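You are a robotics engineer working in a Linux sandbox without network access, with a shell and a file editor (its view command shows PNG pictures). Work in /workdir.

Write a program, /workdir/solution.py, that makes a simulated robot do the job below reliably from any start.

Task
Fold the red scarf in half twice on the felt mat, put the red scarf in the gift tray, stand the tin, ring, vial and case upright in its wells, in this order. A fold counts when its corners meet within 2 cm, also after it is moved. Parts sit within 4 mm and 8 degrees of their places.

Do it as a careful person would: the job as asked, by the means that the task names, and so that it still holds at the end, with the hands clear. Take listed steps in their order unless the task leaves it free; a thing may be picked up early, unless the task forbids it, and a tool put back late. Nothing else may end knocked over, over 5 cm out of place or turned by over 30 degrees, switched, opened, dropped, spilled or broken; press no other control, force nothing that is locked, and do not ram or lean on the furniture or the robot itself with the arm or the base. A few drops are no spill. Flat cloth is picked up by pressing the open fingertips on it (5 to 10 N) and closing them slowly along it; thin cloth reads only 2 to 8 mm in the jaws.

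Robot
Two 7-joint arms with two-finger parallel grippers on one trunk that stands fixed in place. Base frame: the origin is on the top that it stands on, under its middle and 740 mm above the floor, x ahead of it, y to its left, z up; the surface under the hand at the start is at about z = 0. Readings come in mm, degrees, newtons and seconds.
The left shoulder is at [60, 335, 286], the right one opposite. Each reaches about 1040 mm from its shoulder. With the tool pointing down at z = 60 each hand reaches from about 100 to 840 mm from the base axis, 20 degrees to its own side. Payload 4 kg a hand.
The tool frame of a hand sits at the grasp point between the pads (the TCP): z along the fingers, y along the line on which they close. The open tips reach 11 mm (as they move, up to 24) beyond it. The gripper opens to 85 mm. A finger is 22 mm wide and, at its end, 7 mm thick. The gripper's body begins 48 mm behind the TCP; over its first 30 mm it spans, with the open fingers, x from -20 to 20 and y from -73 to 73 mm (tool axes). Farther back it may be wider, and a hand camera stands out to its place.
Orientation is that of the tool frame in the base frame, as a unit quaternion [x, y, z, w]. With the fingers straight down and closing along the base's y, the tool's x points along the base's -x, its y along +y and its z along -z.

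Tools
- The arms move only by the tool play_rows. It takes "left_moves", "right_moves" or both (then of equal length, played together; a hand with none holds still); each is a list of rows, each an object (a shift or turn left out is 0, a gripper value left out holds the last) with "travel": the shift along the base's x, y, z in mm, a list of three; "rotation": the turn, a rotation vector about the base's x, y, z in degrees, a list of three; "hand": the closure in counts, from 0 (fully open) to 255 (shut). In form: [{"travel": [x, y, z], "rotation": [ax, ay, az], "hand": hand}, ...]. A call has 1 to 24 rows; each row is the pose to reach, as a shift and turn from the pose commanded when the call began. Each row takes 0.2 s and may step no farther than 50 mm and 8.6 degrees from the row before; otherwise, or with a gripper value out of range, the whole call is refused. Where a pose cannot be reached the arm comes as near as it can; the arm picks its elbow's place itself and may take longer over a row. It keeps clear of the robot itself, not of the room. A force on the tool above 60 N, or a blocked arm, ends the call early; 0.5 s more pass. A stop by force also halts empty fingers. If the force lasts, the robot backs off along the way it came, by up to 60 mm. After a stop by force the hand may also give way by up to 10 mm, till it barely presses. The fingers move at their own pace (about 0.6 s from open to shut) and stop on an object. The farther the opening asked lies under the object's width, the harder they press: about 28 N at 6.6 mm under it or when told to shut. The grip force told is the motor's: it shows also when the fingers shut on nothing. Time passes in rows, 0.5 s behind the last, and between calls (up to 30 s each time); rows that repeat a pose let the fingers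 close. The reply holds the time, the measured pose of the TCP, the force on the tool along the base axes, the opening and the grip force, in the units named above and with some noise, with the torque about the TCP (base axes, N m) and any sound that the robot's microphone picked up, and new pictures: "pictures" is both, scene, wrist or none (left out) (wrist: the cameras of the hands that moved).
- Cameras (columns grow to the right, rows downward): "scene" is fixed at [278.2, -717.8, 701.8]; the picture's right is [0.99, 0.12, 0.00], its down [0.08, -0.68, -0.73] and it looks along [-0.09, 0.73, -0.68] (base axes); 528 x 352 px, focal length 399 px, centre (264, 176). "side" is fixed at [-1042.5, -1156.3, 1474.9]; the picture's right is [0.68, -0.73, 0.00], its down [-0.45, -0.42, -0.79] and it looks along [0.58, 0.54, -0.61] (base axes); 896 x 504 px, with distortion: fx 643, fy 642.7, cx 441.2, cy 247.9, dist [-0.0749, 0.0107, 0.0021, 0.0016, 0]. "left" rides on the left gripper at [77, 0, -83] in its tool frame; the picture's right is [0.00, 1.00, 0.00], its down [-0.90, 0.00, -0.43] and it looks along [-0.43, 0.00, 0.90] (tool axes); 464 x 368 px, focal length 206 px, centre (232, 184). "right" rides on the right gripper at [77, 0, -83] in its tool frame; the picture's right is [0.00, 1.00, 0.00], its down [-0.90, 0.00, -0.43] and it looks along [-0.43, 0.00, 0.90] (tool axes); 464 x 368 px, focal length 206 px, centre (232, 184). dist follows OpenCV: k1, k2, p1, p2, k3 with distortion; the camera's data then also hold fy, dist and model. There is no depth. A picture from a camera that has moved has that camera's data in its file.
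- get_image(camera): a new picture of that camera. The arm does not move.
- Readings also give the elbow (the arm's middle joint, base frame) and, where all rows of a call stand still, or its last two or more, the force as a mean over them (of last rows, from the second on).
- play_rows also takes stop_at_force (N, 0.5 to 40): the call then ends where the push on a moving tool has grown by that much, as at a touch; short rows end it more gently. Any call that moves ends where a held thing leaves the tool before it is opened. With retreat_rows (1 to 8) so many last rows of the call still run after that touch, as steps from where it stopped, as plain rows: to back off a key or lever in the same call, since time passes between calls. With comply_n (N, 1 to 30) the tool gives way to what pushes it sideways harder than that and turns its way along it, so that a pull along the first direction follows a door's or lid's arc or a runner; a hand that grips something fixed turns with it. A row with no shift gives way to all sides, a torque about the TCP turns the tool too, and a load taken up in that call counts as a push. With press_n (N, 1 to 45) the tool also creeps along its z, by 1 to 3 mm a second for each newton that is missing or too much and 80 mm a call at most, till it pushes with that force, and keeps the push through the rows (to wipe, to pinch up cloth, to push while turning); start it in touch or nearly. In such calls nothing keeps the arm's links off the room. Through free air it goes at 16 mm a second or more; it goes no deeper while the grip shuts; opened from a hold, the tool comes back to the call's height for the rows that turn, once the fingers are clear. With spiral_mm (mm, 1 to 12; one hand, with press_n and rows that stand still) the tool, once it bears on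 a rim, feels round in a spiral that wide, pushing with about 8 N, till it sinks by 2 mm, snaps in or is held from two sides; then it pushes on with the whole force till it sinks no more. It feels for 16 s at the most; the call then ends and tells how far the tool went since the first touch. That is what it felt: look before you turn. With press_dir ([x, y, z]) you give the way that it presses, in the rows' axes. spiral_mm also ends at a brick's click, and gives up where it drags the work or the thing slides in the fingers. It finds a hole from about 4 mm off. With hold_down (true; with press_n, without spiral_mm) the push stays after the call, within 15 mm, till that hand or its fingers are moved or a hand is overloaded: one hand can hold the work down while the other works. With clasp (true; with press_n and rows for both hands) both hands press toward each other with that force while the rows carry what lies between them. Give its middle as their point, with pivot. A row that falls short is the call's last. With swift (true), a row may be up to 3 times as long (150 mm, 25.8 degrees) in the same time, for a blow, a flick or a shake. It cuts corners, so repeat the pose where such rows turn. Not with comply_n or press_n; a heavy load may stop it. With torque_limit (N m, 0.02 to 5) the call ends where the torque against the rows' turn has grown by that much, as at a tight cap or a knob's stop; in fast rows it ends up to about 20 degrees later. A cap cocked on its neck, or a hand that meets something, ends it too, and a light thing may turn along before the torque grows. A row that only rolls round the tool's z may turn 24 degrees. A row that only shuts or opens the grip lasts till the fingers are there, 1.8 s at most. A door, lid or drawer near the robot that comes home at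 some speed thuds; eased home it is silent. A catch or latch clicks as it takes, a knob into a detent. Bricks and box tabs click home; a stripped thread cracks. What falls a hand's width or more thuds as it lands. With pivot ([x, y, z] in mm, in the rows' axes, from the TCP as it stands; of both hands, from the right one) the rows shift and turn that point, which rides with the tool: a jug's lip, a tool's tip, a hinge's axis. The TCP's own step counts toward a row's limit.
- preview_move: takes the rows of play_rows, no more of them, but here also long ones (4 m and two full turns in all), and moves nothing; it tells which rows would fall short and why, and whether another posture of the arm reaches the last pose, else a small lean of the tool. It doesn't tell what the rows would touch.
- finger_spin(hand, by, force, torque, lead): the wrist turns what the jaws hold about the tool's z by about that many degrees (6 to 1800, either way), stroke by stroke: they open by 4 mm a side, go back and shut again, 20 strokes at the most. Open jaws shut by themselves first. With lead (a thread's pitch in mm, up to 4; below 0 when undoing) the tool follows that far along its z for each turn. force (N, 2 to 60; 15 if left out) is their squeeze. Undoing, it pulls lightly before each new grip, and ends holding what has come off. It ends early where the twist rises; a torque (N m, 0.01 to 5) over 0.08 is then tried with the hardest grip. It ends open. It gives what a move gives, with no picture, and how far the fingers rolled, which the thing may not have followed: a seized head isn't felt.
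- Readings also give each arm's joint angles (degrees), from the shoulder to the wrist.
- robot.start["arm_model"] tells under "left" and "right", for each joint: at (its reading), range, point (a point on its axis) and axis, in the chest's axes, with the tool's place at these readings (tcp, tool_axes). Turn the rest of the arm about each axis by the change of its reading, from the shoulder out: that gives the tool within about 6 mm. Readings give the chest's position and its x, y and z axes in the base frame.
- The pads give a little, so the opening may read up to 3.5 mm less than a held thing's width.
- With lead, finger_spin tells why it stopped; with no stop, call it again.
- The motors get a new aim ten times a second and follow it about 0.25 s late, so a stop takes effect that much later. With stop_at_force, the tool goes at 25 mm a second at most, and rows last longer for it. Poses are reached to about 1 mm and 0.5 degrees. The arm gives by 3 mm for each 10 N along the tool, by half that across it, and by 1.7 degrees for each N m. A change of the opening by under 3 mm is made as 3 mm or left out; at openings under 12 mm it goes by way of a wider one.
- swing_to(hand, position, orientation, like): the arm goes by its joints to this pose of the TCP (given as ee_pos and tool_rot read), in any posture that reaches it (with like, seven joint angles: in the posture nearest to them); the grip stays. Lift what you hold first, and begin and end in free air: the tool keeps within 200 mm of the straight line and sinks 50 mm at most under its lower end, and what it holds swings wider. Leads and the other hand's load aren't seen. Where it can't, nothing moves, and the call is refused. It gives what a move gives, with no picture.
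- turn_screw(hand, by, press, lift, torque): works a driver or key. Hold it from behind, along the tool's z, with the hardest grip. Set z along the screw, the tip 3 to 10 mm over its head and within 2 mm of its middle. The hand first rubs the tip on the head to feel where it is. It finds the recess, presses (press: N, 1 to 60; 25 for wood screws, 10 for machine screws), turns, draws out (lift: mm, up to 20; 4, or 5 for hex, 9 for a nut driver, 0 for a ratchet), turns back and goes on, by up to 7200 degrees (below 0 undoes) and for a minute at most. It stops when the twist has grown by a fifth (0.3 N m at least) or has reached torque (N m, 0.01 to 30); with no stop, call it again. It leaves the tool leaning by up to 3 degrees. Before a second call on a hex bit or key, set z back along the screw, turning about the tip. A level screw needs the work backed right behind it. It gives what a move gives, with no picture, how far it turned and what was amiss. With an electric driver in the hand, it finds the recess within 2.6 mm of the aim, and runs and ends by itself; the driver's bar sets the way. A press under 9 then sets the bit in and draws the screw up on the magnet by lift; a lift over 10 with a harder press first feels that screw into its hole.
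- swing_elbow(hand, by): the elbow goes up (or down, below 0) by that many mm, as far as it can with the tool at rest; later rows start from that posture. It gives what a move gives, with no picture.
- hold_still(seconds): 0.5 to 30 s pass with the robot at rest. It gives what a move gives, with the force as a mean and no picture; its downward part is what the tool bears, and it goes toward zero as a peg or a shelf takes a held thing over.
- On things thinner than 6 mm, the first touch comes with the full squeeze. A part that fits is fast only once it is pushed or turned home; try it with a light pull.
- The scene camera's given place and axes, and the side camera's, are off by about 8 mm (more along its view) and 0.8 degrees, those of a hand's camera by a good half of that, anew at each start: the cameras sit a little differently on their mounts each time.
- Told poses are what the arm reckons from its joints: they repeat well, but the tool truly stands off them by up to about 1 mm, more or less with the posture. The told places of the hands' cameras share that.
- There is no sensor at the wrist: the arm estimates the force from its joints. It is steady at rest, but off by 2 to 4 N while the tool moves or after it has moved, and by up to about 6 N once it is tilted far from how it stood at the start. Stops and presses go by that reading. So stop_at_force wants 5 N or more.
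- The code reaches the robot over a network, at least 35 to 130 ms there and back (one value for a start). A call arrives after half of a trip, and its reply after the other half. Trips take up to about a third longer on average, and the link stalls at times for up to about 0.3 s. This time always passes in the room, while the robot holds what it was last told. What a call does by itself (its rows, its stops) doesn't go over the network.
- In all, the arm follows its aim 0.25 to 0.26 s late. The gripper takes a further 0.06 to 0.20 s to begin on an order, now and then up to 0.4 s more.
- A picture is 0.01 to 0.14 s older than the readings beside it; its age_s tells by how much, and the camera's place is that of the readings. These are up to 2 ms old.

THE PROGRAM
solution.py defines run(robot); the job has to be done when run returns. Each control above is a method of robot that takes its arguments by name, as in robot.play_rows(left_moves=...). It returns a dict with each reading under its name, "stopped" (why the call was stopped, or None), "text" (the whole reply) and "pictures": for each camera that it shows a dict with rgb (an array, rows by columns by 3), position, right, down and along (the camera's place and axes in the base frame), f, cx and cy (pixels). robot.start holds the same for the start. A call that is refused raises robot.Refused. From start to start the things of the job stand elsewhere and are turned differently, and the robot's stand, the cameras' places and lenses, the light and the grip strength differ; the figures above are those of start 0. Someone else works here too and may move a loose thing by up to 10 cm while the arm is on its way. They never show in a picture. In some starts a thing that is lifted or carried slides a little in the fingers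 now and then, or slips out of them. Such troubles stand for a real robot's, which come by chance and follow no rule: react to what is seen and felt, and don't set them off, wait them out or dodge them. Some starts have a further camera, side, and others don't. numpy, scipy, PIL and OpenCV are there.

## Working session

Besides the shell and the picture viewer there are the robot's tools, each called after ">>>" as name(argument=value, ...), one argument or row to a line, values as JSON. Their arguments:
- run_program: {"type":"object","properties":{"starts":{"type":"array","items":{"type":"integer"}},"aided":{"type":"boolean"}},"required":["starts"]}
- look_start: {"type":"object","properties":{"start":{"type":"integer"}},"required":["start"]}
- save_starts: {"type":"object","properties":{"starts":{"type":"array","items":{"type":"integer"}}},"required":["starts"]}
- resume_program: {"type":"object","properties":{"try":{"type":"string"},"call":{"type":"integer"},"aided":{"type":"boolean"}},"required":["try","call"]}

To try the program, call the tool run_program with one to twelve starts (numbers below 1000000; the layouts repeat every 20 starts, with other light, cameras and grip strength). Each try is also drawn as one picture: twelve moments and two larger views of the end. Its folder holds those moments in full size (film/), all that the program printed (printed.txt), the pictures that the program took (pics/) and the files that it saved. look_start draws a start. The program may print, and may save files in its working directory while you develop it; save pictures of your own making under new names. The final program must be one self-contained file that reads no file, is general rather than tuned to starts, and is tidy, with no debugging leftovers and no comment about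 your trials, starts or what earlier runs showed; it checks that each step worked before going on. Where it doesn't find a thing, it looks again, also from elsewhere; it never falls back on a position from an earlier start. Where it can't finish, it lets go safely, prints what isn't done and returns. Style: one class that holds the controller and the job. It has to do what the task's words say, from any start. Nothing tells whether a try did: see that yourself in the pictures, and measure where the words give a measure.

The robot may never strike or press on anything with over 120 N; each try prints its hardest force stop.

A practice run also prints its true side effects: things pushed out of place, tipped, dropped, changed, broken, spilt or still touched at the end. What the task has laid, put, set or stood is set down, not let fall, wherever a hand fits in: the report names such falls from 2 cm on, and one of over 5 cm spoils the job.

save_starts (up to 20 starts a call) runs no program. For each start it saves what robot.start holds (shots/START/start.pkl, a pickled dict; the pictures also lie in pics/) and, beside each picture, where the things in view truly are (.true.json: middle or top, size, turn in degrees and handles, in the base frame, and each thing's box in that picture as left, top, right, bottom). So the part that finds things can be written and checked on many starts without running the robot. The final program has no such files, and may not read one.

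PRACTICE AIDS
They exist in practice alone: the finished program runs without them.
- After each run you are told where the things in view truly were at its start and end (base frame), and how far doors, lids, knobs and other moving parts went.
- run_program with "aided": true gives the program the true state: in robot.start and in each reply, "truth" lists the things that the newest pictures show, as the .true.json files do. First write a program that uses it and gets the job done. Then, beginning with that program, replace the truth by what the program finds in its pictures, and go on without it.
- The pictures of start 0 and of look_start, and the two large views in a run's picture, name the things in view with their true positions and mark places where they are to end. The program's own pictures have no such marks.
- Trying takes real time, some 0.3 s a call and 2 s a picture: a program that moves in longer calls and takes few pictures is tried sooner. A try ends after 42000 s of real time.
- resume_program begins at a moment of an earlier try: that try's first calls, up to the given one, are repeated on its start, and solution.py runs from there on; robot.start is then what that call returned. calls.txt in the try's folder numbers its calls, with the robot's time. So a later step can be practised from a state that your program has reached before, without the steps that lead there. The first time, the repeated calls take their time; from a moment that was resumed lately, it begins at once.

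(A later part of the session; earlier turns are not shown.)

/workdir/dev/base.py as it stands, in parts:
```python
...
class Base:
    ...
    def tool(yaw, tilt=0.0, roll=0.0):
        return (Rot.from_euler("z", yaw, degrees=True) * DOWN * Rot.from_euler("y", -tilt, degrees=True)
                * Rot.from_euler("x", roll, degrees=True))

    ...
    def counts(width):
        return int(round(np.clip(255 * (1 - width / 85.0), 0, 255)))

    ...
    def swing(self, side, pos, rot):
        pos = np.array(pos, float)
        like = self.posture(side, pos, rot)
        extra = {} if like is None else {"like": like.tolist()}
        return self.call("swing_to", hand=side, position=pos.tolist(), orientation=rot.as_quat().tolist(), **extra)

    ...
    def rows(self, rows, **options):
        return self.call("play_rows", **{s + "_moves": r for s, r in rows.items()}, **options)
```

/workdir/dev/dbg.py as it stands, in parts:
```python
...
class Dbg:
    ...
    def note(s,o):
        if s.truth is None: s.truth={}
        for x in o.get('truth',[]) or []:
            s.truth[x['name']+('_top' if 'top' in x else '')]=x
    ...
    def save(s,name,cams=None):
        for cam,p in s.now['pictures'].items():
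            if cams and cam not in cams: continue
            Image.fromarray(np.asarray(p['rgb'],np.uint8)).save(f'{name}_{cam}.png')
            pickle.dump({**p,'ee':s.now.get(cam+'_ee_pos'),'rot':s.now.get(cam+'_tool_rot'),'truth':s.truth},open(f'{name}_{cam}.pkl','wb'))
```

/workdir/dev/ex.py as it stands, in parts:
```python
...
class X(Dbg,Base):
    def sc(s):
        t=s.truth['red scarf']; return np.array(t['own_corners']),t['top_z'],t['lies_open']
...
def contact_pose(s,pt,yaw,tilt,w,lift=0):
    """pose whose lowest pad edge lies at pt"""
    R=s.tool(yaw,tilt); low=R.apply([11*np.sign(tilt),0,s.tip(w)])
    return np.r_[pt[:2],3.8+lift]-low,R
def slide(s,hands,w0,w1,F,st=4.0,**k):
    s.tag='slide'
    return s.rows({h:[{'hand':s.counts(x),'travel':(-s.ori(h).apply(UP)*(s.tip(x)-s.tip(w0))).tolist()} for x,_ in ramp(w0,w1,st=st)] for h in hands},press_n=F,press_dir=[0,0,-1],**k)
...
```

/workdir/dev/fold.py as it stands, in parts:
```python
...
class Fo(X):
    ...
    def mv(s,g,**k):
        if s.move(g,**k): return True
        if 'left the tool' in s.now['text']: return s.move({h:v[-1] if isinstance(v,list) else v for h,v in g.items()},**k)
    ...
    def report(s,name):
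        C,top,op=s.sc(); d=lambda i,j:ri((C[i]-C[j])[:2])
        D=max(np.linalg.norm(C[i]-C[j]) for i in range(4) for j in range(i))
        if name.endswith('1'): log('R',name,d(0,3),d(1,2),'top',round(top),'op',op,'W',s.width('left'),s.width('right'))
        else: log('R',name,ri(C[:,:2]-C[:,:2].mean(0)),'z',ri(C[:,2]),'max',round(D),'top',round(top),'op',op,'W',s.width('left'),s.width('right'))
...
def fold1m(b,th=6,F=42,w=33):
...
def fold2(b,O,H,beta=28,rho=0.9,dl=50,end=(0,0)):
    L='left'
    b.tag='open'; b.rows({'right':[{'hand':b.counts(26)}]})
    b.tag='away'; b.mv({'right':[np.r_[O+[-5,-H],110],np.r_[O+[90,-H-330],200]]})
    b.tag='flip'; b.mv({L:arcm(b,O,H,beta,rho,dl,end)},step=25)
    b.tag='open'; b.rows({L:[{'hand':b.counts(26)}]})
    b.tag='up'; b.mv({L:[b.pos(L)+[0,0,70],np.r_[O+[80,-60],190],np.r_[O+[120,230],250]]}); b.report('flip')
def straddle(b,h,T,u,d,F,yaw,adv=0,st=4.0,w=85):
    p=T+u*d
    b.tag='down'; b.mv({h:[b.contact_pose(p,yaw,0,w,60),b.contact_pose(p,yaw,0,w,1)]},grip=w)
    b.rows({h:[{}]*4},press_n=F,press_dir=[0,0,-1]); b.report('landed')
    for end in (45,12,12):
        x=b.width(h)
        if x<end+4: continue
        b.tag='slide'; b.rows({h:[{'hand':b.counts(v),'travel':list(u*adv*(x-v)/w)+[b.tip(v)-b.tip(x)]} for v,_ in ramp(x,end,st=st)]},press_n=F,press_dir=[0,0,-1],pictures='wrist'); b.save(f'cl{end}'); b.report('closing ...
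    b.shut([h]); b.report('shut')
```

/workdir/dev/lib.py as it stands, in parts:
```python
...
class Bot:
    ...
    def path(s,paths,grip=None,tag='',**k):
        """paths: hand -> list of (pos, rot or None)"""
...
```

View /workdir/pics/a.png

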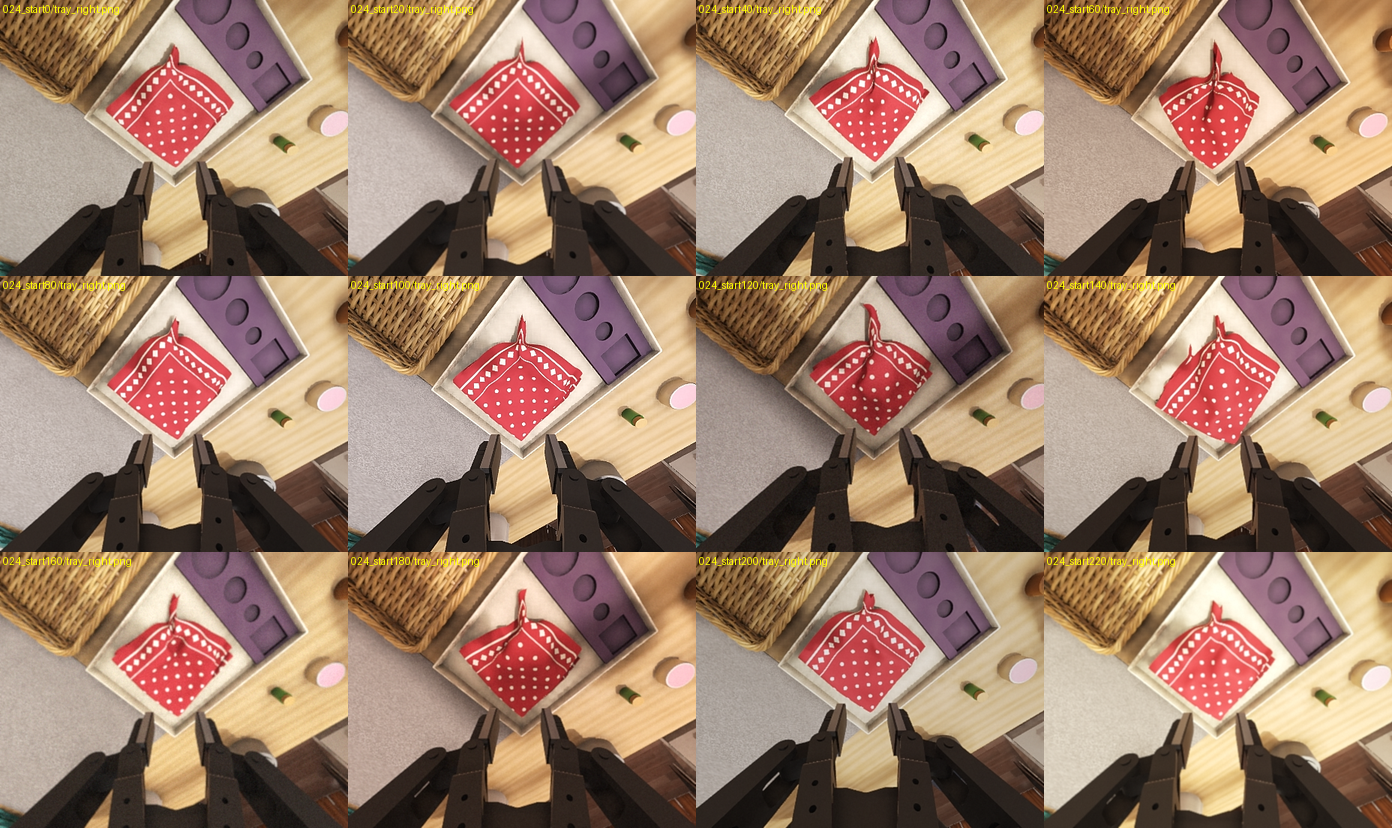

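View /workdir/pics/b.png

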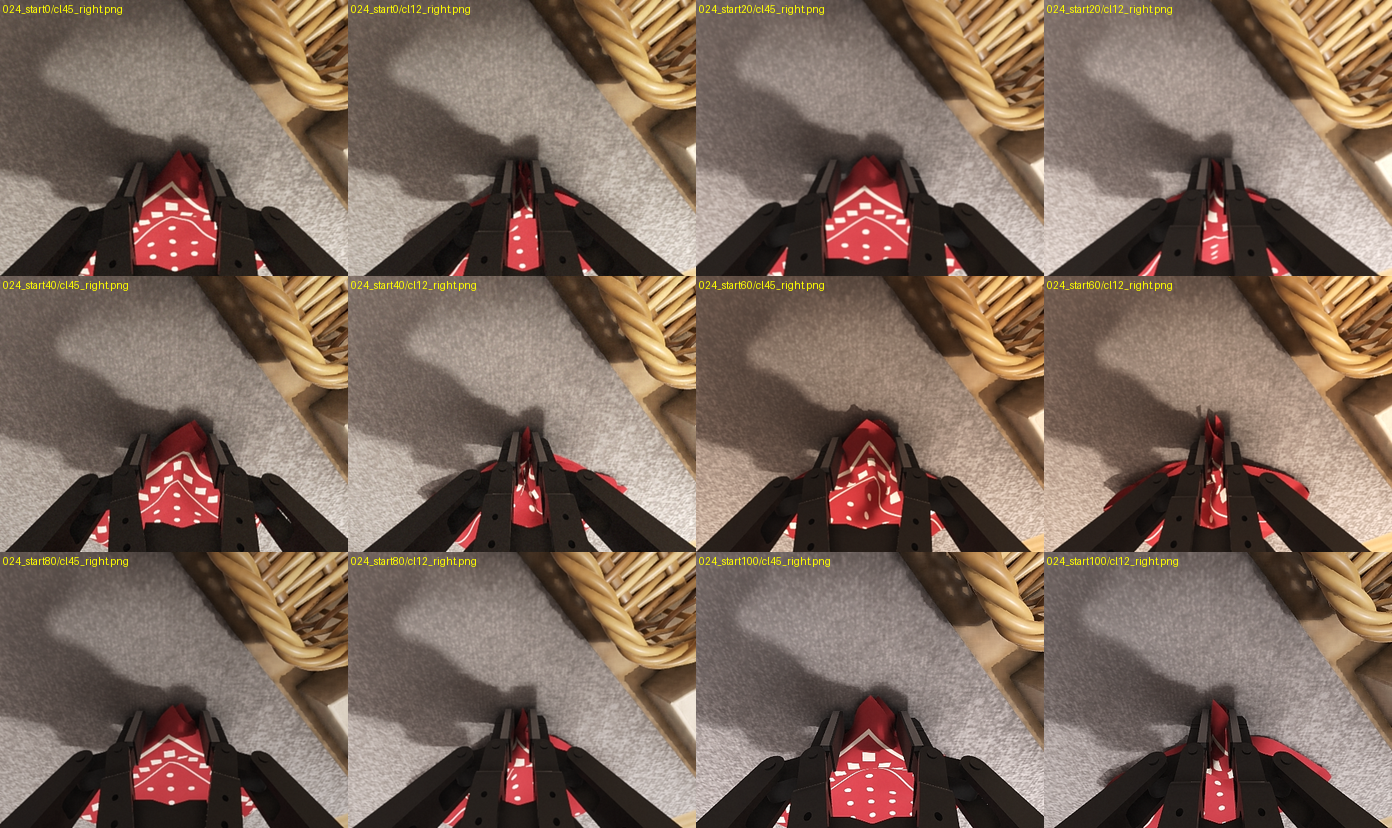

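```bash
cd /workdir
python - <<'E'
s=open('dev/fold.py').read()
s=s.replace("for end in (45,12,12):","for end in (12,12):").replace(",pictures='wrist'); b.save(f'cl{end}'); b.report('closing')",")")
open('dev/fold.py','w').write(s)
E
cat > solution.py <<'E'
import sys; sys.path.insert(0,'/workdir/dev')
from fold import *
def run(robot):
    b=Fo(robot); b.note(robot.start); k=START//20%12; R='right'
    r=fold1m(b)
    if r is None: return
    c,O,H=r; bay=c+[-108,-390]
    fold2(b,O,H,25,0.9,55,(-3,3))
    d,F,st=((15,6,10),(20,6,10),(20,10,25),(20,4,10))[k%4]; adv=0; log('PAR',d,F,st)
    C=b.sc()[0][:,:2]; u=np.array([-1,1])/2**.5; v=np.array([1,1])/2**.5
    T=C.mean(0); T=T+u*((C@u).min()-T@u)*0.5
    yaw=135
    b.swing(R,np.r_[T+u*d,150],b.tool(yaw)); b.rows({R:[{}]},pictures='wrist'); b.save('pre')
    straddle(b,R,T,u,d,F,yaw,adv,st)
    p=b.pos(R)[:2]; L=240-d-adv
    b.tag='lift3'; b.mv({R:[np.r_[p+u*5,45],np.r_[p+u*35,75]]},step=20,pictures='wrist'); b.save('lift'); b.report('lift0')
    q=bay+u*120
    b.mv({R:[np.r_[p+u*120,200],np.r_[p+u*160,L+80],np.r_[q,L+80]]},step=30); b.rows({R:[{}]*5})
    e=bay-u*(118-d-adv); D=np.linalg.norm(q-e)
    b.tag='lay3'; b.mv({R:[np.r_[q-u*x,z] for x,z in ((0,L+35),(20,L+5),(D-35,62),(D,31))]},step=20); b.report('laid')
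    b.tag='open'; b.rows({R:[{'hand':b.counts(w)} for w in (15,25,35)]})
    def look(n): b.tag='up'; b.mv({R:[b.pos(R)+[0,0,30],np.r_[e+u*25,100]]},pictures='wrist'); b.save(n); b.report(n)
    look('tray')
    def pat(x,w,F,w1=None):
        T=b.sc()[0][:,:2].mean(0); p=T+u*x
        b.mv({R:[b.contact_pose(p,yaw,0,w,45)]},grip=w); b.mv({R:[b.contact_pose(p,yaw,0,w,6)]},step=8)
        b.rows({R:[{}]*5},press_n=F,press_dir=[0,0,-1]); b.report('pressed')
        if w1: b.slide([R],w,w1,F,st=5)
    if k//4==0: pat(2,1,8); look('f1pat'); pat(25,1,8,50); look('f2iron')
    elif k//4==1: pat(22,14,10,60); look('f1iron'); pat(2,1,8); look('f2pat')
    else: pat(40,16,10,70); look('f1iron'); pat(2,1,8); look('f2pat')
E
```

```text
(no output)
```

>>> run_program(
  starts=[0,20,40,60,80,100,120,140,160,180,200,220],
  aided=true,
)

```text
start 0: the program ran to its end; ended at 103 s after 37 calls; force stops 0; side effects: none; picture: runs/025_start0/film.png
truly, at the start (base frame, mm): red scarf middle [400.0, 353.0, 3.0], its own corners [[220.0, 533.0, 3.0], [220.0, 173.0, 3.0], [580.0, 173.0, 3.0], [580.0, 533.0, 3.0]], 100% lying open; felt mat top [460.0, 373.0, 3.0], turned 90.0 degrees; gift tray top [292.0, -37.0, 4.0], turned 90.0 degrees; hair pin tin middle [81.0, -224.0, 13.0], turned -163.0 degrees; wooden scarf ring middle [187.0, -309.0, 13.0], turned 4.0 degrees; glitter vial middle [101.0, -143.0, 21.0], turned -26.0 degrees; brooch case middle [392.0, -306.0, 15.0], turned -133.0 degrees; small wicker basket middle [504.0, -78.0, 20.0], turned -91.0 degrees; gift tray middle [292.0, -77.0, 15.0], turned -90.0 degrees; bare hair stick middle [232.0, -446.0, 22.0], turned -90.0 degrees
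truly, at the end (base frame, mm): red scarf middle [302.0, -41.0, 10.0], its own corners [[382.0, -114.0, 15.0], [360.0, -113.0, 5.0], [374.0, -116.0, 8.0], [370.0, -116.0, 8.0]], 22% lying open; felt mat top [460.0, 373.0, 3.0], turned 90.0 degrees; gift tray top [292.0, -37.0, 4.0], turned 90.0 degrees; hair pin tin middle [81.0, -224.0, 13.0], turned -163.0 degrees; wooden scarf ring middle [187.0, -309.0, 13.0], turned 4.0 degrees; glitter vial middle [101.0, -143.0, 21.0], turned -26.0 degrees; brooch case middle [392.0, -306.0, 15.0], turned -133.0 degrees; gift tray middle [292.0, -77.0, 15.0], turned -90.0 degrees; small wicker basket middle [504.0, -78.0, 20.0], turned -91.0 degrees; folded teal t-shirt middle [345.0, 768.0, 31.0], turned -89.0 degrees; folded teal t-shirt middle [355.0, 772.0, 10.0], turned -91.0 degrees; bare hair stick middle [232.0, -446.0, 22.0], turned -90.0 degrees; bare hair stick middle [232.0, -484.0, 22.0], turned -90.0 degrees; wicker basket middle [645.0, 843.0, 45.0], turned -90.0 degrees; teal t-shirt middle [648.0, 852.0, 40.0], its own corners (two of the hem, then the upper outer ends) [[569.0, 847.0, 9.0], [641.0, 856.0, 9.0], [697.0, 754.0, 9.0], [593.0, 929.0, 9.0]], the middle of its top edge [732.0, 830.0, 13.0], 20% lying open; stick rest middle [210.0, -485.0, 11.0], turned -90.0 degrees

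start 20: the program ran to its end; ended at 107 s after 38 calls; force stops 0; side effects: none; picture: runs/025_start20/film.png
truly, at the start (base frame, mm): red scarf middle [400.0, 353.0, 3.0], its own corners [[220.0, 533.0, 3.0], [220.0, 173.0, 3.0], [580.0, 173.0, 3.0], [580.0, 533.0, 3.0]], 100% lying open; felt mat top [460.0, 373.0, 3.0], turned 90.0 degrees; gift tray top [292.0, -38.0, 4.0], turned 90.0 degrees; hair pin tin middle [81.0, -224.0, 13.0], turned -163.0 degrees; wooden scarf ring middle [187.0, -309.0, 13.0], turned 4.0 degrees; glitter vial middle [101.0, -143.0, 21.0], turned -26.0 degrees; brooch case middle [392.0, -306.0, 15.0], turned -133.0 degrees; small wicker basket middle [504.0, -79.0, 20.0], turned -91.0 degrees; gift tray middle [292.0, -78.0, 15.0], turned -90.0 degrees; hair stick pattern card middle [619.0, -645.0, 133.0], turned -90.0 degrees; bare hair stick middle [232.0, -447.0, 22.0], turned -90.0 degrees; bare hair stick middle [232.0, -485.0, 22.0], turned -90.0 degrees
truly, at the end (base frame, mm): red scarf middle [292.0, -52.0, 12.0], its own corners [[369.0, -130.0, 9.0], [350.0, -125.0, 4.0], [361.0, -126.0, 5.0], [357.0, -129.0, 4.0]], 21% lying open; felt mat top [460.0, 373.0, 3.0], turned 90.0 degrees; gift tray top [292.0, -37.0, 4.0], turned 90.0 degrees; hair pin tin middle [81.0, -224.0, 13.0], turned -163.0 degrees; wooden scarf ring middle [187.0, -309.0, 13.0], turned 4.0 degrees; glitter vial middle [101.0, -143.0, 21.0], turned -26.0 degrees; brooch case middle [392.0, -306.0, 15.0], turned -133.0 degrees; gift tray middle [292.0, -77.0, 15.0], turned -90.0 degrees; small wicker basket middle [504.0, -79.0, 20.0], turned -91.0 degrees; folded teal t-shirt middle [345.0, 768.0, 31.0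], turned -89.0 degrees; folded teal t-shirt middle [355.0, 772.0, 10.0], turned -91.0 degrees; bare hair stick middle [232.0, -447.0, 22.0], turned -90.0 degrees; wicker basket middle [645.0, 842.0, 45.0], turned -90.0 degrees; teal t-shirt middle [648.0, 852.0, 40.0], its own corners (two of the hem, then the upper outer ends) [[569.0, 847.0, 9.0], [641.0, 856.0, 9.0], [697.0, 753.0, 9.0], [593.0, 929.0, 9.0]], the middle of its top edge [732.0, 829.0, 13.0], 20% lying open; bare hair stick middle [232.0, -485.0, 22.0], turned -90.0 degrees; stick rest middle [210.0, -485.0, 11.0], turned -90.0 degrees

start 40: the program ran to its end; ended at 105 s after 38 calls; force stops 0; side effects: neckerchief is still touched; picture: runs/025_start40/film.png
truly, at the start (base frame, mm): red scarf middle [400.0, 353.0, 3.0], its own corners [[220.0, 533.0, 3.0], [220.0, 173.0, 3.0], [580.0, 173.0, 3.0], [580.0, 533.0, 3.0]], 100% lying open; felt mat top [460.0, 373.0, 3.0], turned 90.0 degrees; gift tray top [292.0, -37.0, 4.0], turned 90.0 degrees; hair pin tin middle [81.0, -224.0, 13.0], turned -163.0 degrees; wooden scarf ring middle [187.0, -309.0, 13.0], turned 4.0 degrees; glitter vial middle [101.0, -143.0, 21.0], turned -26.0 degrees; brooch case middle [392.0, -306.0, 15.0], turned -133.0 degrees; small wicker basket middle [504.0, -78.0, 20.0], turned -91.0 degrees; gift tray middle [292.0, -77.0, 15.0], turned -90.0 degrees
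truly, at the end (base frame, mm): red scarf middle [302.0, -48.0, 25.0], its own corners [[359.0, -102.0, 70.0], [364.0, -107.0, 4.0], [367.0, -120.0, 5.0], [377.0, -114.0, 4.0]], 20% lying open; felt mat top [460.0, 373.0, 3.0], turned 90.0 degrees; gift tray top [292.0, -37.0, 4.0], turned 90.0 degrees; hair pin tin middle [81.0, -224.0, 13.0], turned -163.0 degrees; wooden scarf ring middle [187.0, -309.0, 13.0], turned 4.0 degrees; glitter vial middle [101.0, -143.0, 21.0], turned -26.0 degrees; brooch case middle [392.0, -306.0, 15.0], turned -133.0 degrees; gift tray middle [292.0, -77.0, 15.0], turned -90.0 degrees; small wicker basket middle [504.0, -78.0, 20.0], turned -91.0 degrees; folded teal t-shirt middle [345.0, 768.0, 31.0], turned -89.0 degrees; folded teal t-shirt middle [355.0, 772.0, 10.0], turned -91.0 degrees; bare hair stick middle [232.0, -446.0, 22.0], turned -90.0 degrees; wicker basket middle [645.0, 843.0, 45.0], turned -90.0 degrees; bare hair stick middle [232.0, -484.0, 22.0], turned -90.0 degrees; teal t-shirt middle [648.0, 852.0, 40.0], its own corners (two of the hem, then the upper outer ends) [[569.0, 847.0, 9.0], [641.0, 856.0, 9.0], [697.0, 754.0, 9.0], [593.0, 929.0, 9.0]], the middle of its top edge [732.0, 830.0, 13.0], 20% lying open; stick rest middle [210.0, -485.0, 11.0], turned -90.0 degrees

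start 60: the program ran to its end; ended at 114 s after 37 calls; force stops 0; side effects: none; picture: runs/025_start60/film.png
truly, at the start (base frame, mm): red scarf middle [400.0, 353.0, 3.0], its own corners [[220.0, 533.0, 3.0], [220.0, 173.0, 3.0], [580.0, 173.0, 3.0], [580.0, 533.0, 3.0]], 100% lying open; felt mat top [460.0, 373.0, 3.0], turned 90.0 degrees; gift tray top [292.0, -38.0, 4.0], turned 90.0 degrees; hair pin tin middle [81.0, -224.0, 13.0], turned -163.0 degrees; wooden scarf ring middle [187.0, -309.0, 13.0], turned 4.0 degrees; glitter vial middle [101.0, -143.0, 21.0], turned -26.0 degrees; brooch case middle [392.0, -306.0, 15.0], turned -133.0 degrees; small wicker basket middle [504.0, -79.0, 20.0], turned -91.0 degrees; gift tray middle [292.0, -78.0, 15.0], turned -90.0 degrees; hair stick pattern card middle [619.0, -645.0, 133.0], turned -90.0 degrees; bare hair stick middle [232.0, -447.0, 22.0], turned -90.0 degrees; bare hair stick middle [232.0, -485.0, 22.0], turned -90.0 degrees; stick rest middle [210.0, -485.0, 11.0], turned -90.0 degrees
truly, at the end (base frame, mm): red scarf middle [301.0, -40.0, 10.0], its own corners [[376.0, -117.0, 14.0], [362.0, -103.0, 4.0], [365.0, -121.0, 4.0], [367.0, -114.0, 5.0]], 22% lying open; felt mat top [460.0, 373.0, 3.0], turned 90.0 degrees; gift tray top [292.0, -37.0, 4.0], turned 90.0 degrees; hair pin tin middle [81.0, -224.0, 13.0], turned -163.0 degrees; wooden scarf ring middle [187.0, -309.0, 13.0], turned 4.0 degrees; glitter vial middle [101.0, -143.0, 21.0], turned -26.0 degrees; brooch case middle [392.0, -306.0, 15.0], turned -133.0 degrees; gift tray middle [292.0, -77.0, 15.0], turned -90.0 degrees; small wicker basket middle [504.0, -79.0, 20.0], turned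 -91.0 degrees; folded teal t-shirt middle [345.0, 768.0, 31.0], turned -89.0 degrees; folded teal t-shirt middle [355.0, 772.0, 10.0], turned -91.0 degrees; bare hair stick middle [232.0, -447.0, 22.0], turned -90.0 degrees; wicker basket middle [645.0, 842.0, 45.0], turned -90.0 degrees; bare hair stick middle [232.0, -485.0, 22.0], turned -90.0 degrees; teal t-shirt middle [648.0, 852.0, 40.0], its own corners (two of the hem, then the upper outer ends) [[569.0, 847.0, 9.0], [641.0, 856.0, 9.0], [697.0, 753.0, 9.0], [593.0, 929.0, 9.0]], the middle of its top edge [732.0, 829.0, 13.0], 20% lying open; stick rest middle [210.0, -485.0, 11.0], turned -90.0 degrees

start 80: the program ran to its end; ended at 102 s after 38 calls; force stops 0; side effects: none; picture: runs/025_start80/film.png
truly, at the start (base frame, mm): red scarf middle [400.0, 353.0, 3.0], its own corners [[220.0, 533.0, 3.0], [220.0, 173.0, 3.0], [580.0, 173.0, 3.0], [580.0, 533.0, 3.0]], 100% lying open; felt mat top [460.0, 373.0, 3.0], turned 90.0 degrees; gift tray top [292.0, -37.0, 4.0], turned 90.0 degrees; hair pin tin middle [81.0, -224.0, 13.0], turned -163.0 degrees; wooden scarf ring middle [187.0, -309.0, 13.0], turned 4.0 degrees; glitter vial middle [101.0, -143.0, 21.0], turned -26.0 degrees; brooch case middle [392.0, -306.0, 15.0], turned -133.0 degrees; small wicker basket middle [504.0, -78.0, 20.0], turned -91.0 degrees; gift tray middle [292.0, -77.0, 15.0], turned -90.0 degrees; bare hair stick middle [232.0, -446.0, 22.0], turned -90.0 degrees
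truly, at the end (base frame, mm): red scarf middle [299.0, -43.0, 10.0], its own corners [[373.0, -119.0, 8.0], [364.0, -102.0, 5.0], [373.0, -116.0, 6.0], [362.0, -123.0, 4.0]], 23% lying open; felt mat top [460.0, 373.0, 3.0], turned 90.0 degrees; gift tray top [292.0, -37.0, 4.0], turned 90.0 degrees; hair pin tin middle [81.0, -224.0, 13.0], turned -163.0 degrees; wooden scarf ring middle [187.0, -309.0, 13.0], turned 4.0 degrees; glitter vial middle [101.0, -143.0, 21.0], turned -26.0 degrees; brooch case middle [392.0, -306.0, 15.0], turned -133.0 degrees; gift tray middle [292.0, -77.0, 15.0], turned -90.0 degrees; small wicker basket middle [504.0, -78.0, 20.0], turned -91.0 degrees; folded teal t-shirt middle [345.0, 768.0, 31.0], turned -89.0 degrees; folded teal t-shirt middle [355.0, 772.0, 10.0], turned -91.0 degrees; bare hair stick middle [232.0, -446.0, 22.0], turned -90.0 degrees; wicker basket middle [645.0, 843.0, 45.0], turned -90.0 degrees; bare hair stick middle [232.0, -484.0, 22.0], turned -90.0 degrees; stick rest middle [210.0, -485.0, 11.0], turned -90.0 degrees

start 100: the program ran to its end; ended at 112 s after 37 calls; force stops 0; side effects: none; picture: runs/025_start100/film.png
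truly, at the start (base frame, mm): red scarf middle [400.0, 353.0, 3.0], its own corners [[220.0, 533.0, 3.0], [220.0, 173.0, 3.0], [580.0, 173.0, 3.0], [580.0, 533.0, 3.0]], 100% lying open; felt mat top [460.0, 373.0, 3.0], turned 90.0 degrees; gift tray top [292.0, -37.0, 4.0], turned 90.0 degrees; hair pin tin middle [81.0, -224.0, 13.0], turned -163.0 degrees; wooden scarf ring middle [187.0, -309.0, 13.0], turned 4.0 degrees; glitter vial middle [101.0, -143.0, 21.0], turned -26.0 degrees; brooch case middle [392.0, -306.0, 15.0], turned -133.0 degrees; small wicker basket middle [504.0, -78.0, 20.0], turned -91.0 degrees; gift tray middle [292.0, -77.0, 15.0], turned -90.0 degrees
truly, at the end (base frame, mm): red scarf middle [288.0, -34.0, 17.0], its own corners [[373.0, -115.0, 18.0], [357.0, 15.0, 4.0], [363.0, -116.0, 5.0], [359.0, -114.0, 11.0]], 25% lying open; felt mat top [460.0, 373.0, 3.0], turned 90.0 degrees; gift tray top [292.0, -37.0, 4.0], turned 90.0 degrees; hair pin tin middle [81.0, -224.0, 13.0], turned -163.0 degrees; wooden scarf ring middle [187.0, -309.0, 13.0], turned 4.0 degrees; glitter vial middle [101.0, -143.0, 21.0], turned -26.0 degrees; brooch case middle [392.0, -306.0, 15.0], turned -133.0 degrees; gift tray middle [292.0, -77.0, 15.0], turned -90.0 degrees; small wicker basket middle [504.0, -78.0, 20.0], turned -91.0 degrees; folded teal t-shirt middle [345.0, 768.0, 31.0], turned -89.0 degrees; folded teal t-shirt middle [355.0, 772.0, 10.0], turned -91.0 degrees; bare hair stick middle [232.0, -446.0, 22.0], turned -90.0 degrees; wicker basket middle [645.0, 843.0, 45.0], turned -90.0 degrees; teal t-shirt middle [648.0, 852.0, 40.0], its own corners (two of the hem, then the upper outer ends) [[569.0, 847.0, 9.0],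 [641.0, 856.0, 9.0], [697.0, 754.0, 9.0], [593.0, 929.0, 9.0]], the middle of its top edge [732.0, 830.0, 13.0], 20% lying open; bare hair stick middle [232.0, -484.0, 22.0], turned -90.0 degrees; stick rest middle [210.0, -485.0, 11.0], turned -90.0 degrees

start 120: the program ran to its end; ended at 104 s after 37 calls; force stops 0; side effects: none; picture: runs/025_start120/film.png
truly, at the start (base frame, mm): red scarf middle [400.0, 353.0, 3.0], its own corners [[220.0, 533.0, 3.0], [220.0, 173.0, 3.0], [580.0, 173.0, 3.0], [580.0, 533.0, 3.0]], 100% lying open; felt mat top [460.0, 373.0, 3.0], turned 90.0 degrees; gift tray top [292.0, -37.0, 4.0], turned 90.0 degrees; hair pin tin middle [81.0, -224.0, 13.0], turned -163.0 degrees; wooden scarf ring middle [187.0, -309.0, 13.0], turned 4.0 degrees; glitter vial middle [101.0, -143.0, 21.0], turned -26.0 degrees; brooch case middle [392.0, -306.0, 15.0], turned -133.0 degrees; small wicker basket middle [504.0, -78.0, 20.0], turned -91.0 degrees; gift tray middle [292.0, -77.0, 15.0], turned -90.0 degrees; bare hair stick middle [232.0, -446.0, 22.0], turned -90.0 degrees
truly, at the end (base frame, mm): red scarf middle [294.0, -38.0, 10.0], its own corners [[382.0, -95.0, 8.0], [366.0, -100.0, 5.0], [374.0, -111.0, 4.0], [373.0, -97.0, 5.0]], 23% lying open; felt mat top [460.0, 373.0, 3.0], turned 90.0 degrees; gift tray top [292.0, -37.0, 4.0], turned 90.0 degrees; hair pin tin middle [81.0, -224.0, 13.0], turned -163.0 degrees; wooden scarf ring middle [187.0, -309.0, 13.0], turned 4.0 degrees; glitter vial middle [101.0, -143.0, 21.0], turned -26.0 degrees; brooch case middle [392.0, -306.0, 15.0], turned -133.0 degrees; gift tray middle [292.0, -77.0, 15.0], turned -90.0 degrees; small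 wicker basket middle [504.0, -78.0, 20.0], turned -91.0 degrees; folded teal t-shirt middle [345.0, 768.0, 31.0], turned -89.0 degrees; folded teal t-shirt middle [355.0, 772.0, 10.0], turned -91.0 degrees; bare hair stick middle [232.0, -446.0, 22.0], turned -90.0 degrees; wicker basket middle [645.0, 843.0, 45.0], turned -90.0 degrees; teal t-shirt middle [648.0, 852.0, 40.0], its own corners (two of the hem, then the upper outer ends) [[569.0, 847.0, 9.0], [641.0, 856.0, 9.0], [697.0, 754.0, 9.0], [593.0, 929.0, 9.0]], the middle of its top edge [732.0, 830.0, 13.0], 20% lying open; bare hair stick middle [232.0, -484.0, 22.0], turned -90.0 degrees; stick rest middle [210.0, -485.0, 11.0], turned -90.0 degrees

start 140: the program ran to its end; ended at 107 s after 37 calls; force stops 0; side effects: none; picture: runs/025_start140/film.png
truly, at the start (base frame, mm): red scarf middle [400.0, 353.0, 3.0], its own corners [[220.0, 533.0, 3.0], [220.0, 173.0, 3.0], [580.0, 173.0, 3.0], [580.0, 533.0, 3.0]], 100% lying open; felt mat top [460.0, 373.0, 3.0], turned 90.0 degrees; gift tray top [292.0, -37.0, 4.0], turned 90.0 degrees; hair pin tin middle [81.0, -224.0, 13.0], turned -163.0 degrees; wooden scarf ring middle [187.0, -309.0, 13.0], turned 4.0 degrees; glitter vial middle [101.0, -143.0, 21.0], turned -26.0 degrees; brooch case middle [392.0, -306.0, 15.0], turned -133.0 degrees; small wicker basket middle [504.0, -78.0, 20.0], turned -91.0 degrees; gift tray middle [292.0, -77.0, 15.0], turned -90.0 degrees; bare hair stick middle [232.0, -446.0, 22.0], turned -90.0 degrees
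truly, at the end (base frame, mm): red scarf middle [295.0, -36.0, 13.0], its own corners [[375.0, -118.0, 9.0], [382.0, -44.0, 5.0], [361.0, -122.0, 4.0], [359.0, -116.0, 4.0]], 24% lying open; felt mat top [460.0, 373.0, 3.0], turned 90.0 degrees; gift tray top [292.0, -37.0, 4.0], turned 90.0 degrees; hair pin tin middle [81.0, -224.0, 13.0], turned -163.0 degrees; wooden scarf ring middle [187.0, -309.0, 13.0], turned 4.0 degrees; glitter vial middle [101.0, -143.0, 21.0], turned -26.0 degrees; brooch case middle [392.0, -306.0, 15.0], turned -133.0 degrees; gift tray middle [292.0, -77.0, 15.0], turned -90.0 degrees; small wicker basket middle [504.0, -78.0, 20.0], turned -91.0 degrees; folded teal t-shirt middle [345.0, 768.0, 31.0], turned -89.0 degrees; folded teal t-shirt middle [355.0, 772.0, 10.0], turned -91.0 degrees; bare hair stick middle [232.0, -446.0, 22.0], turned -90.0 degrees; wicker basket middle [645.0, 843.0, 45.0], turned -90.0 degrees; bare hair stick middle [232.0, -484.0, 22.0], turned -90.0 degrees; teal t-shirt middle [648.0, 852.0, 40.0], its own corners (two of the hem, then the upper outer ends) [[569.0, 847.0, 9.0], [641.0, 856.0, 9.0], [697.0, 754.0, 9.0], [593.0, 929.0, 9.0]], the middle of its top edge [732.0, 830.0, 13.0], 20% lying open; stick rest middle [210.0, -485.0, 11.0], turned -90.0 degrees

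start 160: the program ran to its end; ended at 101 s after 37 calls; force stops 0; side effects: none; picture: runs/025_start160/film.png
truly, at the start (base frame, mm): red scarf middle [400.0, 353.0, 3.0], its own corners [[220.0, 533.0, 3.0], [220.0, 173.0, 3.0], [580.0, 173.0, 3.0], [580.0, 533.0, 3.0]], 100% lying open; felt mat top [460.0, 373.0, 3.0], turned 90.0 degrees; gift tray top [292.0, -37.0, 4.0], turned 90.0 degrees; hair pin tin middle [81.0, -224.0, 13.0], turned -163.0 degrees; wooden scarf ring middle [187.0, -309.0, 13.0], turned 4.0 degrees; glitter vial middle [101.0, -143.0, 21.0], turned -26.0 degrees; brooch case middle [392.0, -306.0, 15.0], turned -133.0 degrees; small wicker basket middle [504.0, -78.0, 20.0], turned -91.0 degrees; gift tray middle [292.0, -77.0, 15.0], turned -90.0 degrees
truly, at the end (base frame, mm): red scarf middle [300.0, -36.0, 9.0], its own corners [[348.0, -98.0, 22.0], [355.0, -104.0, 4.0], [376.0, -118.0, 4.0], [367.0, -111.0, 8.0]], 23% lying open; felt mat top [460.0, 373.0, 3.0], turned 90.0 degrees; gift tray top [292.0, -37.0, 4.0], turned 90.0 degrees; hair pin tin middle [81.0, -224.0, 13.0], turned -163.0 degrees; wooden scarf ring middle [187.0, -309.0, 13.0], turned 4.0 degrees; glitter vial middle [101.0, -143.0, 21.0], turned -26.0 degrees; brooch case middle [392.0, -306.0, 15.0], turned -133.0 degrees; gift tray middle [292.0, -77.0, 15.0], turned -90.0 degrees; small wicker basket middle [504.0, -78.0, 20.0], turned -91.0 degrees; folded teal t-shirt middle [345.0, 768.0, 31.0], turned -89.0 degrees; folded teal t-shirt middle [355.0, 772.0, 10.0], turned -91.0 degrees; bare hair stick middle [232.0, -446.0, 22.0], turned -90.0 degrees; bare hair stick middle [232.0, -484.0, 22.0], turned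 -90.0 degrees; wicker basket middle [645.0, 843.0, 45.0], turned -90.0 degrees; teal t-shirt middle [648.0, 852.0, 40.0], its own corners (two of the hem, then the upper outer ends) [[569.0, 847.0, 9.0], [641.0, 856.0, 9.0], [697.0, 754.0, 9.0], [593.0, 929.0, 9.0]], the middle of its top edge [732.0, 830.0, 13.0], 20% lying open; stick rest middle [210.0, -485.0, 11.0], turned -90.0 degrees

start 180: the program ran to its end; ended at 106 s after 37 calls; force stops 0; side effects: none; picture: runs/025_start180/film.png
truly, at the start (base frame, mm): red scarf middle [400.0, 353.0, 3.0], its own corners [[220.0, 533.0, 3.0], [220.0, 173.0, 3.0], [580.0, 173.0, 3.0], [580.0, 533.0, 3.0]], 100% lying open; felt mat top [460.0, 373.0, 3.0], turned 90.0 degrees; gift tray top [292.0, -38.0, 4.0], turned 90.0 degrees; hair pin tin middle [81.0, -224.0, 13.0], turned -163.0 degrees; wooden scarf ring middle [187.0, -309.0, 13.0], turned 4.0 degrees; glitter vial middle [101.0, -143.0, 21.0], turned -26.0 degrees; brooch case middle [392.0, -306.0, 15.0], turned -133.0 degrees; small wicker basket middle [504.0, -79.0, 20.0], turned -91.0 degrees; gift tray middle [292.0, -78.0, 15.0], turned -90.0 degrees
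truly, at the end (base frame, mm): red scarf middle [307.0, -41.0, 10.0], its own corners [[382.0, -115.0, 12.0], [362.0, -109.0, 4.0], [375.0, -112.0, 5.0], [368.0, -117.0, 8.0]], 23% lying open; felt mat top [460.0, 373.0, 3.0], turned 90.0 degrees; gift tray top [292.0, -37.0, 4.0], turned 90.0 degrees; hair pin tin middle [81.0, -224.0, 13.0], turned -163.0 degrees; wooden scarf ring middle [187.0, -309.0, 13.0], turned 4.0 degrees; glitter vial middle [101.0, -143.0, 21.0], turned -26.0 degrees; brooch case middle [392.0, -306.0, 15.0], turned -133.0 degrees; gift tray middle [292.0, -77.0, 15.0], turned -90.0 degrees; small wicker basket middle [504.0, -79.0, 20.0], turned -91.0 degrees; folded teal t-shirt middle [345.0, 768.0, 31.0], turned -89.0 degrees; folded teal t-shirt middle [355.0, 772.0, 10.0], turned -91.0 degrees; bare hair stick middle [232.0, -447.0, 22.0], turned -90.0 degrees; wicker basket middle [645.0, 842.0, 45.0], turned -90.0 degrees; teal t-shirt middle [648.0, 852.0, 40.0], its own corners (two of the hem, then the upper outer ends) [[569.0, 847.0, 9.0], [641.0, 856.0, 9.0], [697.0, 753.0, 9.0], [593.0, 929.0, 9.0]], the middle of its top edge [732.0, 829.0, 13.0], 20% lying open; bare hair stick middle [232.0, -485.0, 22.0], turned -90.0 degrees; stick rest middle [210.0, -485.0, 11.0], turned -90.0 degrees

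start 200: the program ran to its end; ended at 104 s after 38 calls; force stops 0; side effects: none; picture: runs/025_start200/film.png
truly, at the start (base frame, mm): red scarf middle [400.0, 353.0, 3.0], its own corners [[220.0, 533.0, 3.0], [220.0, 173.0, 3.0], [580.0, 173.0, 3.0], [580.0, 533.0, 3.0]], 100% lying open; felt mat top [460.0, 373.0, 3.0], turned 90.0 degrees; gift tray top [292.0, -37.0, 4.0], turned 90.0 degrees; hair pin tin middle [81.0, -224.0, 13.0], turned -163.0 degrees; wooden scarf ring middle [187.0, -309.0, 13.0], turned 4.0 degrees; glitter vial middle [101.0, -143.0, 21.0], turned -26.0 degrees; brooch case middle [392.0, -306.0, 15.0], turned -133.0 degrees; small wicker basket middle [504.0, -78.0, 20.0], turned -91.0 degrees; gift tray middle [292.0, -77.0, 15.0], turned -90.0 degrees
truly, at the end (base frame, mm): red scarf middle [304.0, -43.0, 11.0], its own corners [[377.0, -107.0, 22.0], [366.0, -106.0, 5.0], [365.0, -125.0, 4.0], [367.0, -118.0, 9.0]], 22% lying open; felt mat top [460.0, 373.0, 3.0], turned 90.0 degrees; gift tray top [292.0, -37.0, 4.0], turned 90.0 degrees; hair pin tin middle [81.0, -224.0, 13.0], turned -163.0 degrees; wooden scarf ring middle [187.0, -309.0, 13.0], turned 4.0 degrees; glitter vial middle [101.0, -143.0, 21.0], turned -26.0 degrees; brooch case middle [392.0, -306.0, 15.0], turned -133.0 degrees; gift tray middle [292.0, -77.0, 15.0], turned -90.0 degrees; small wicker basket middle [504.0, -78.0, 20.0], turned -91.0 degrees; folded teal t-shirt middle [345.0, 768.0, 31.0], turned -89.0 degrees; folded teal t-shirt middle [355.0, 772.0, 10.0], turned -91.0 degrees; bare hair stick middle [232.0, -446.0, 22.0], turned -90.0 degrees; wicker basket middle [645.0, 843.0, 45.0], turned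 -90.0 degrees; bare hair stick middle [232.0, -484.0, 22.0], turned -90.0 degrees; teal t-shirt middle [648.0, 852.0, 40.0], its own corners (two of the hem, then the upper outer ends) [[569.0, 847.0, 9.0], [641.0, 856.0, 9.0], [697.0, 754.0, 9.0], [593.0, 929.0, 9.0]], the middle of its top edge [732.0, 830.0, 13.0], 20% lying open; stick rest middle [210.0, -485.0, 11.0], turned -90.0 degrees

start 220: the program ran to its end; ended at 105 s after 37 calls; force stops 0; side effects: none; picture: runs/025_start220/film.png
truly, at the start (base frame, mm): red scarf middle [400.0, 353.0, 3.0], its own corners [[220.0, 533.0, 3.0], [220.0, 173.0, 3.0], [580.0, 173.0, 3.0], [580.0, 533.0, 3.0]], 100% lying open; felt mat top [460.0, 373.0, 3.0], turned 90.0 degrees; gift tray top [292.0, -37.0, 4.0], turned 90.0 degrees; hair pin tin middle [81.0, -224.0, 13.0], turned -163.0 degrees; wooden scarf ring middle [187.0, -309.0, 13.0], turned 4.0 degrees; glitter vial middle [101.0, -143.0, 21.0], turned -26.0 degrees; brooch case middle [392.0, -306.0, 15.0], turned -133.0 degrees; small wicker basket middle [504.0, -78.0, 20.0], turned -91.0 degrees; gift tray middle [292.0, -77.0, 15.0], turned -90.0 degrees
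truly, at the end (base frame, mm): red scarf middle [308.0, -42.0, 10.0], its own corners [[375.0, -111.0, 10.0], [367.0, -107.0, 4.0], [363.0, -121.0, 6.0], [367.0, -120.0, 15.0]], 22% lying open; felt mat top [460.0, 373.0, 3.0], turned 90.0 degrees; gift tray top [292.0, -37.0, 4.0], turned 90.0 degrees; hair pin tin middle [81.0, -224.0, 13.0], turned -163.0 degrees; wooden scarf ring middle [187.0, -309.0, 13.0], turned 4.0 degrees; glitter vial middle [101.0, -143.0, 21.0], turned -26.0 degrees; brooch case middle [392.0, -306.0, 15.0], turned -133.0 degrees; gift tray middle [292.0, -77.0, 15.0], turned -90.0 degrees; small wicker basket middle [504.0, -78.0, 20.0], turned -91.0 degrees; folded teal t-shirt middle [345.0, 768.0, 31.0], turned -89.0 degrees; folded teal t-shirt middle [355.0, 772.0, 10.0], turned -91.0 degrees; bare hair stick middle [232.0, -446.0, 22.0], turned -90.0 degrees; wicker basket middle [645.0, 843.0, 45.0], turned -90.0 degrees; teal t-shirt middle [648.0, 852.0, 40.0], its own corners (two of the hem, then the upper outer ends) [[569.0, 847.0, 9.0], [641.0, 856.0, 9.0], [697.0, 754.0, 9.0], [593.0, 929.0, 9.0]], the middle of its top edge [732.0, 830.0, 13.0], 20% lying open; bare hair stick middle [232.0, -484.0, 22.0], turned -90.0 degrees; stick rest middle [210.0, -485.0, 11.0], turned -90.0 degrees
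```

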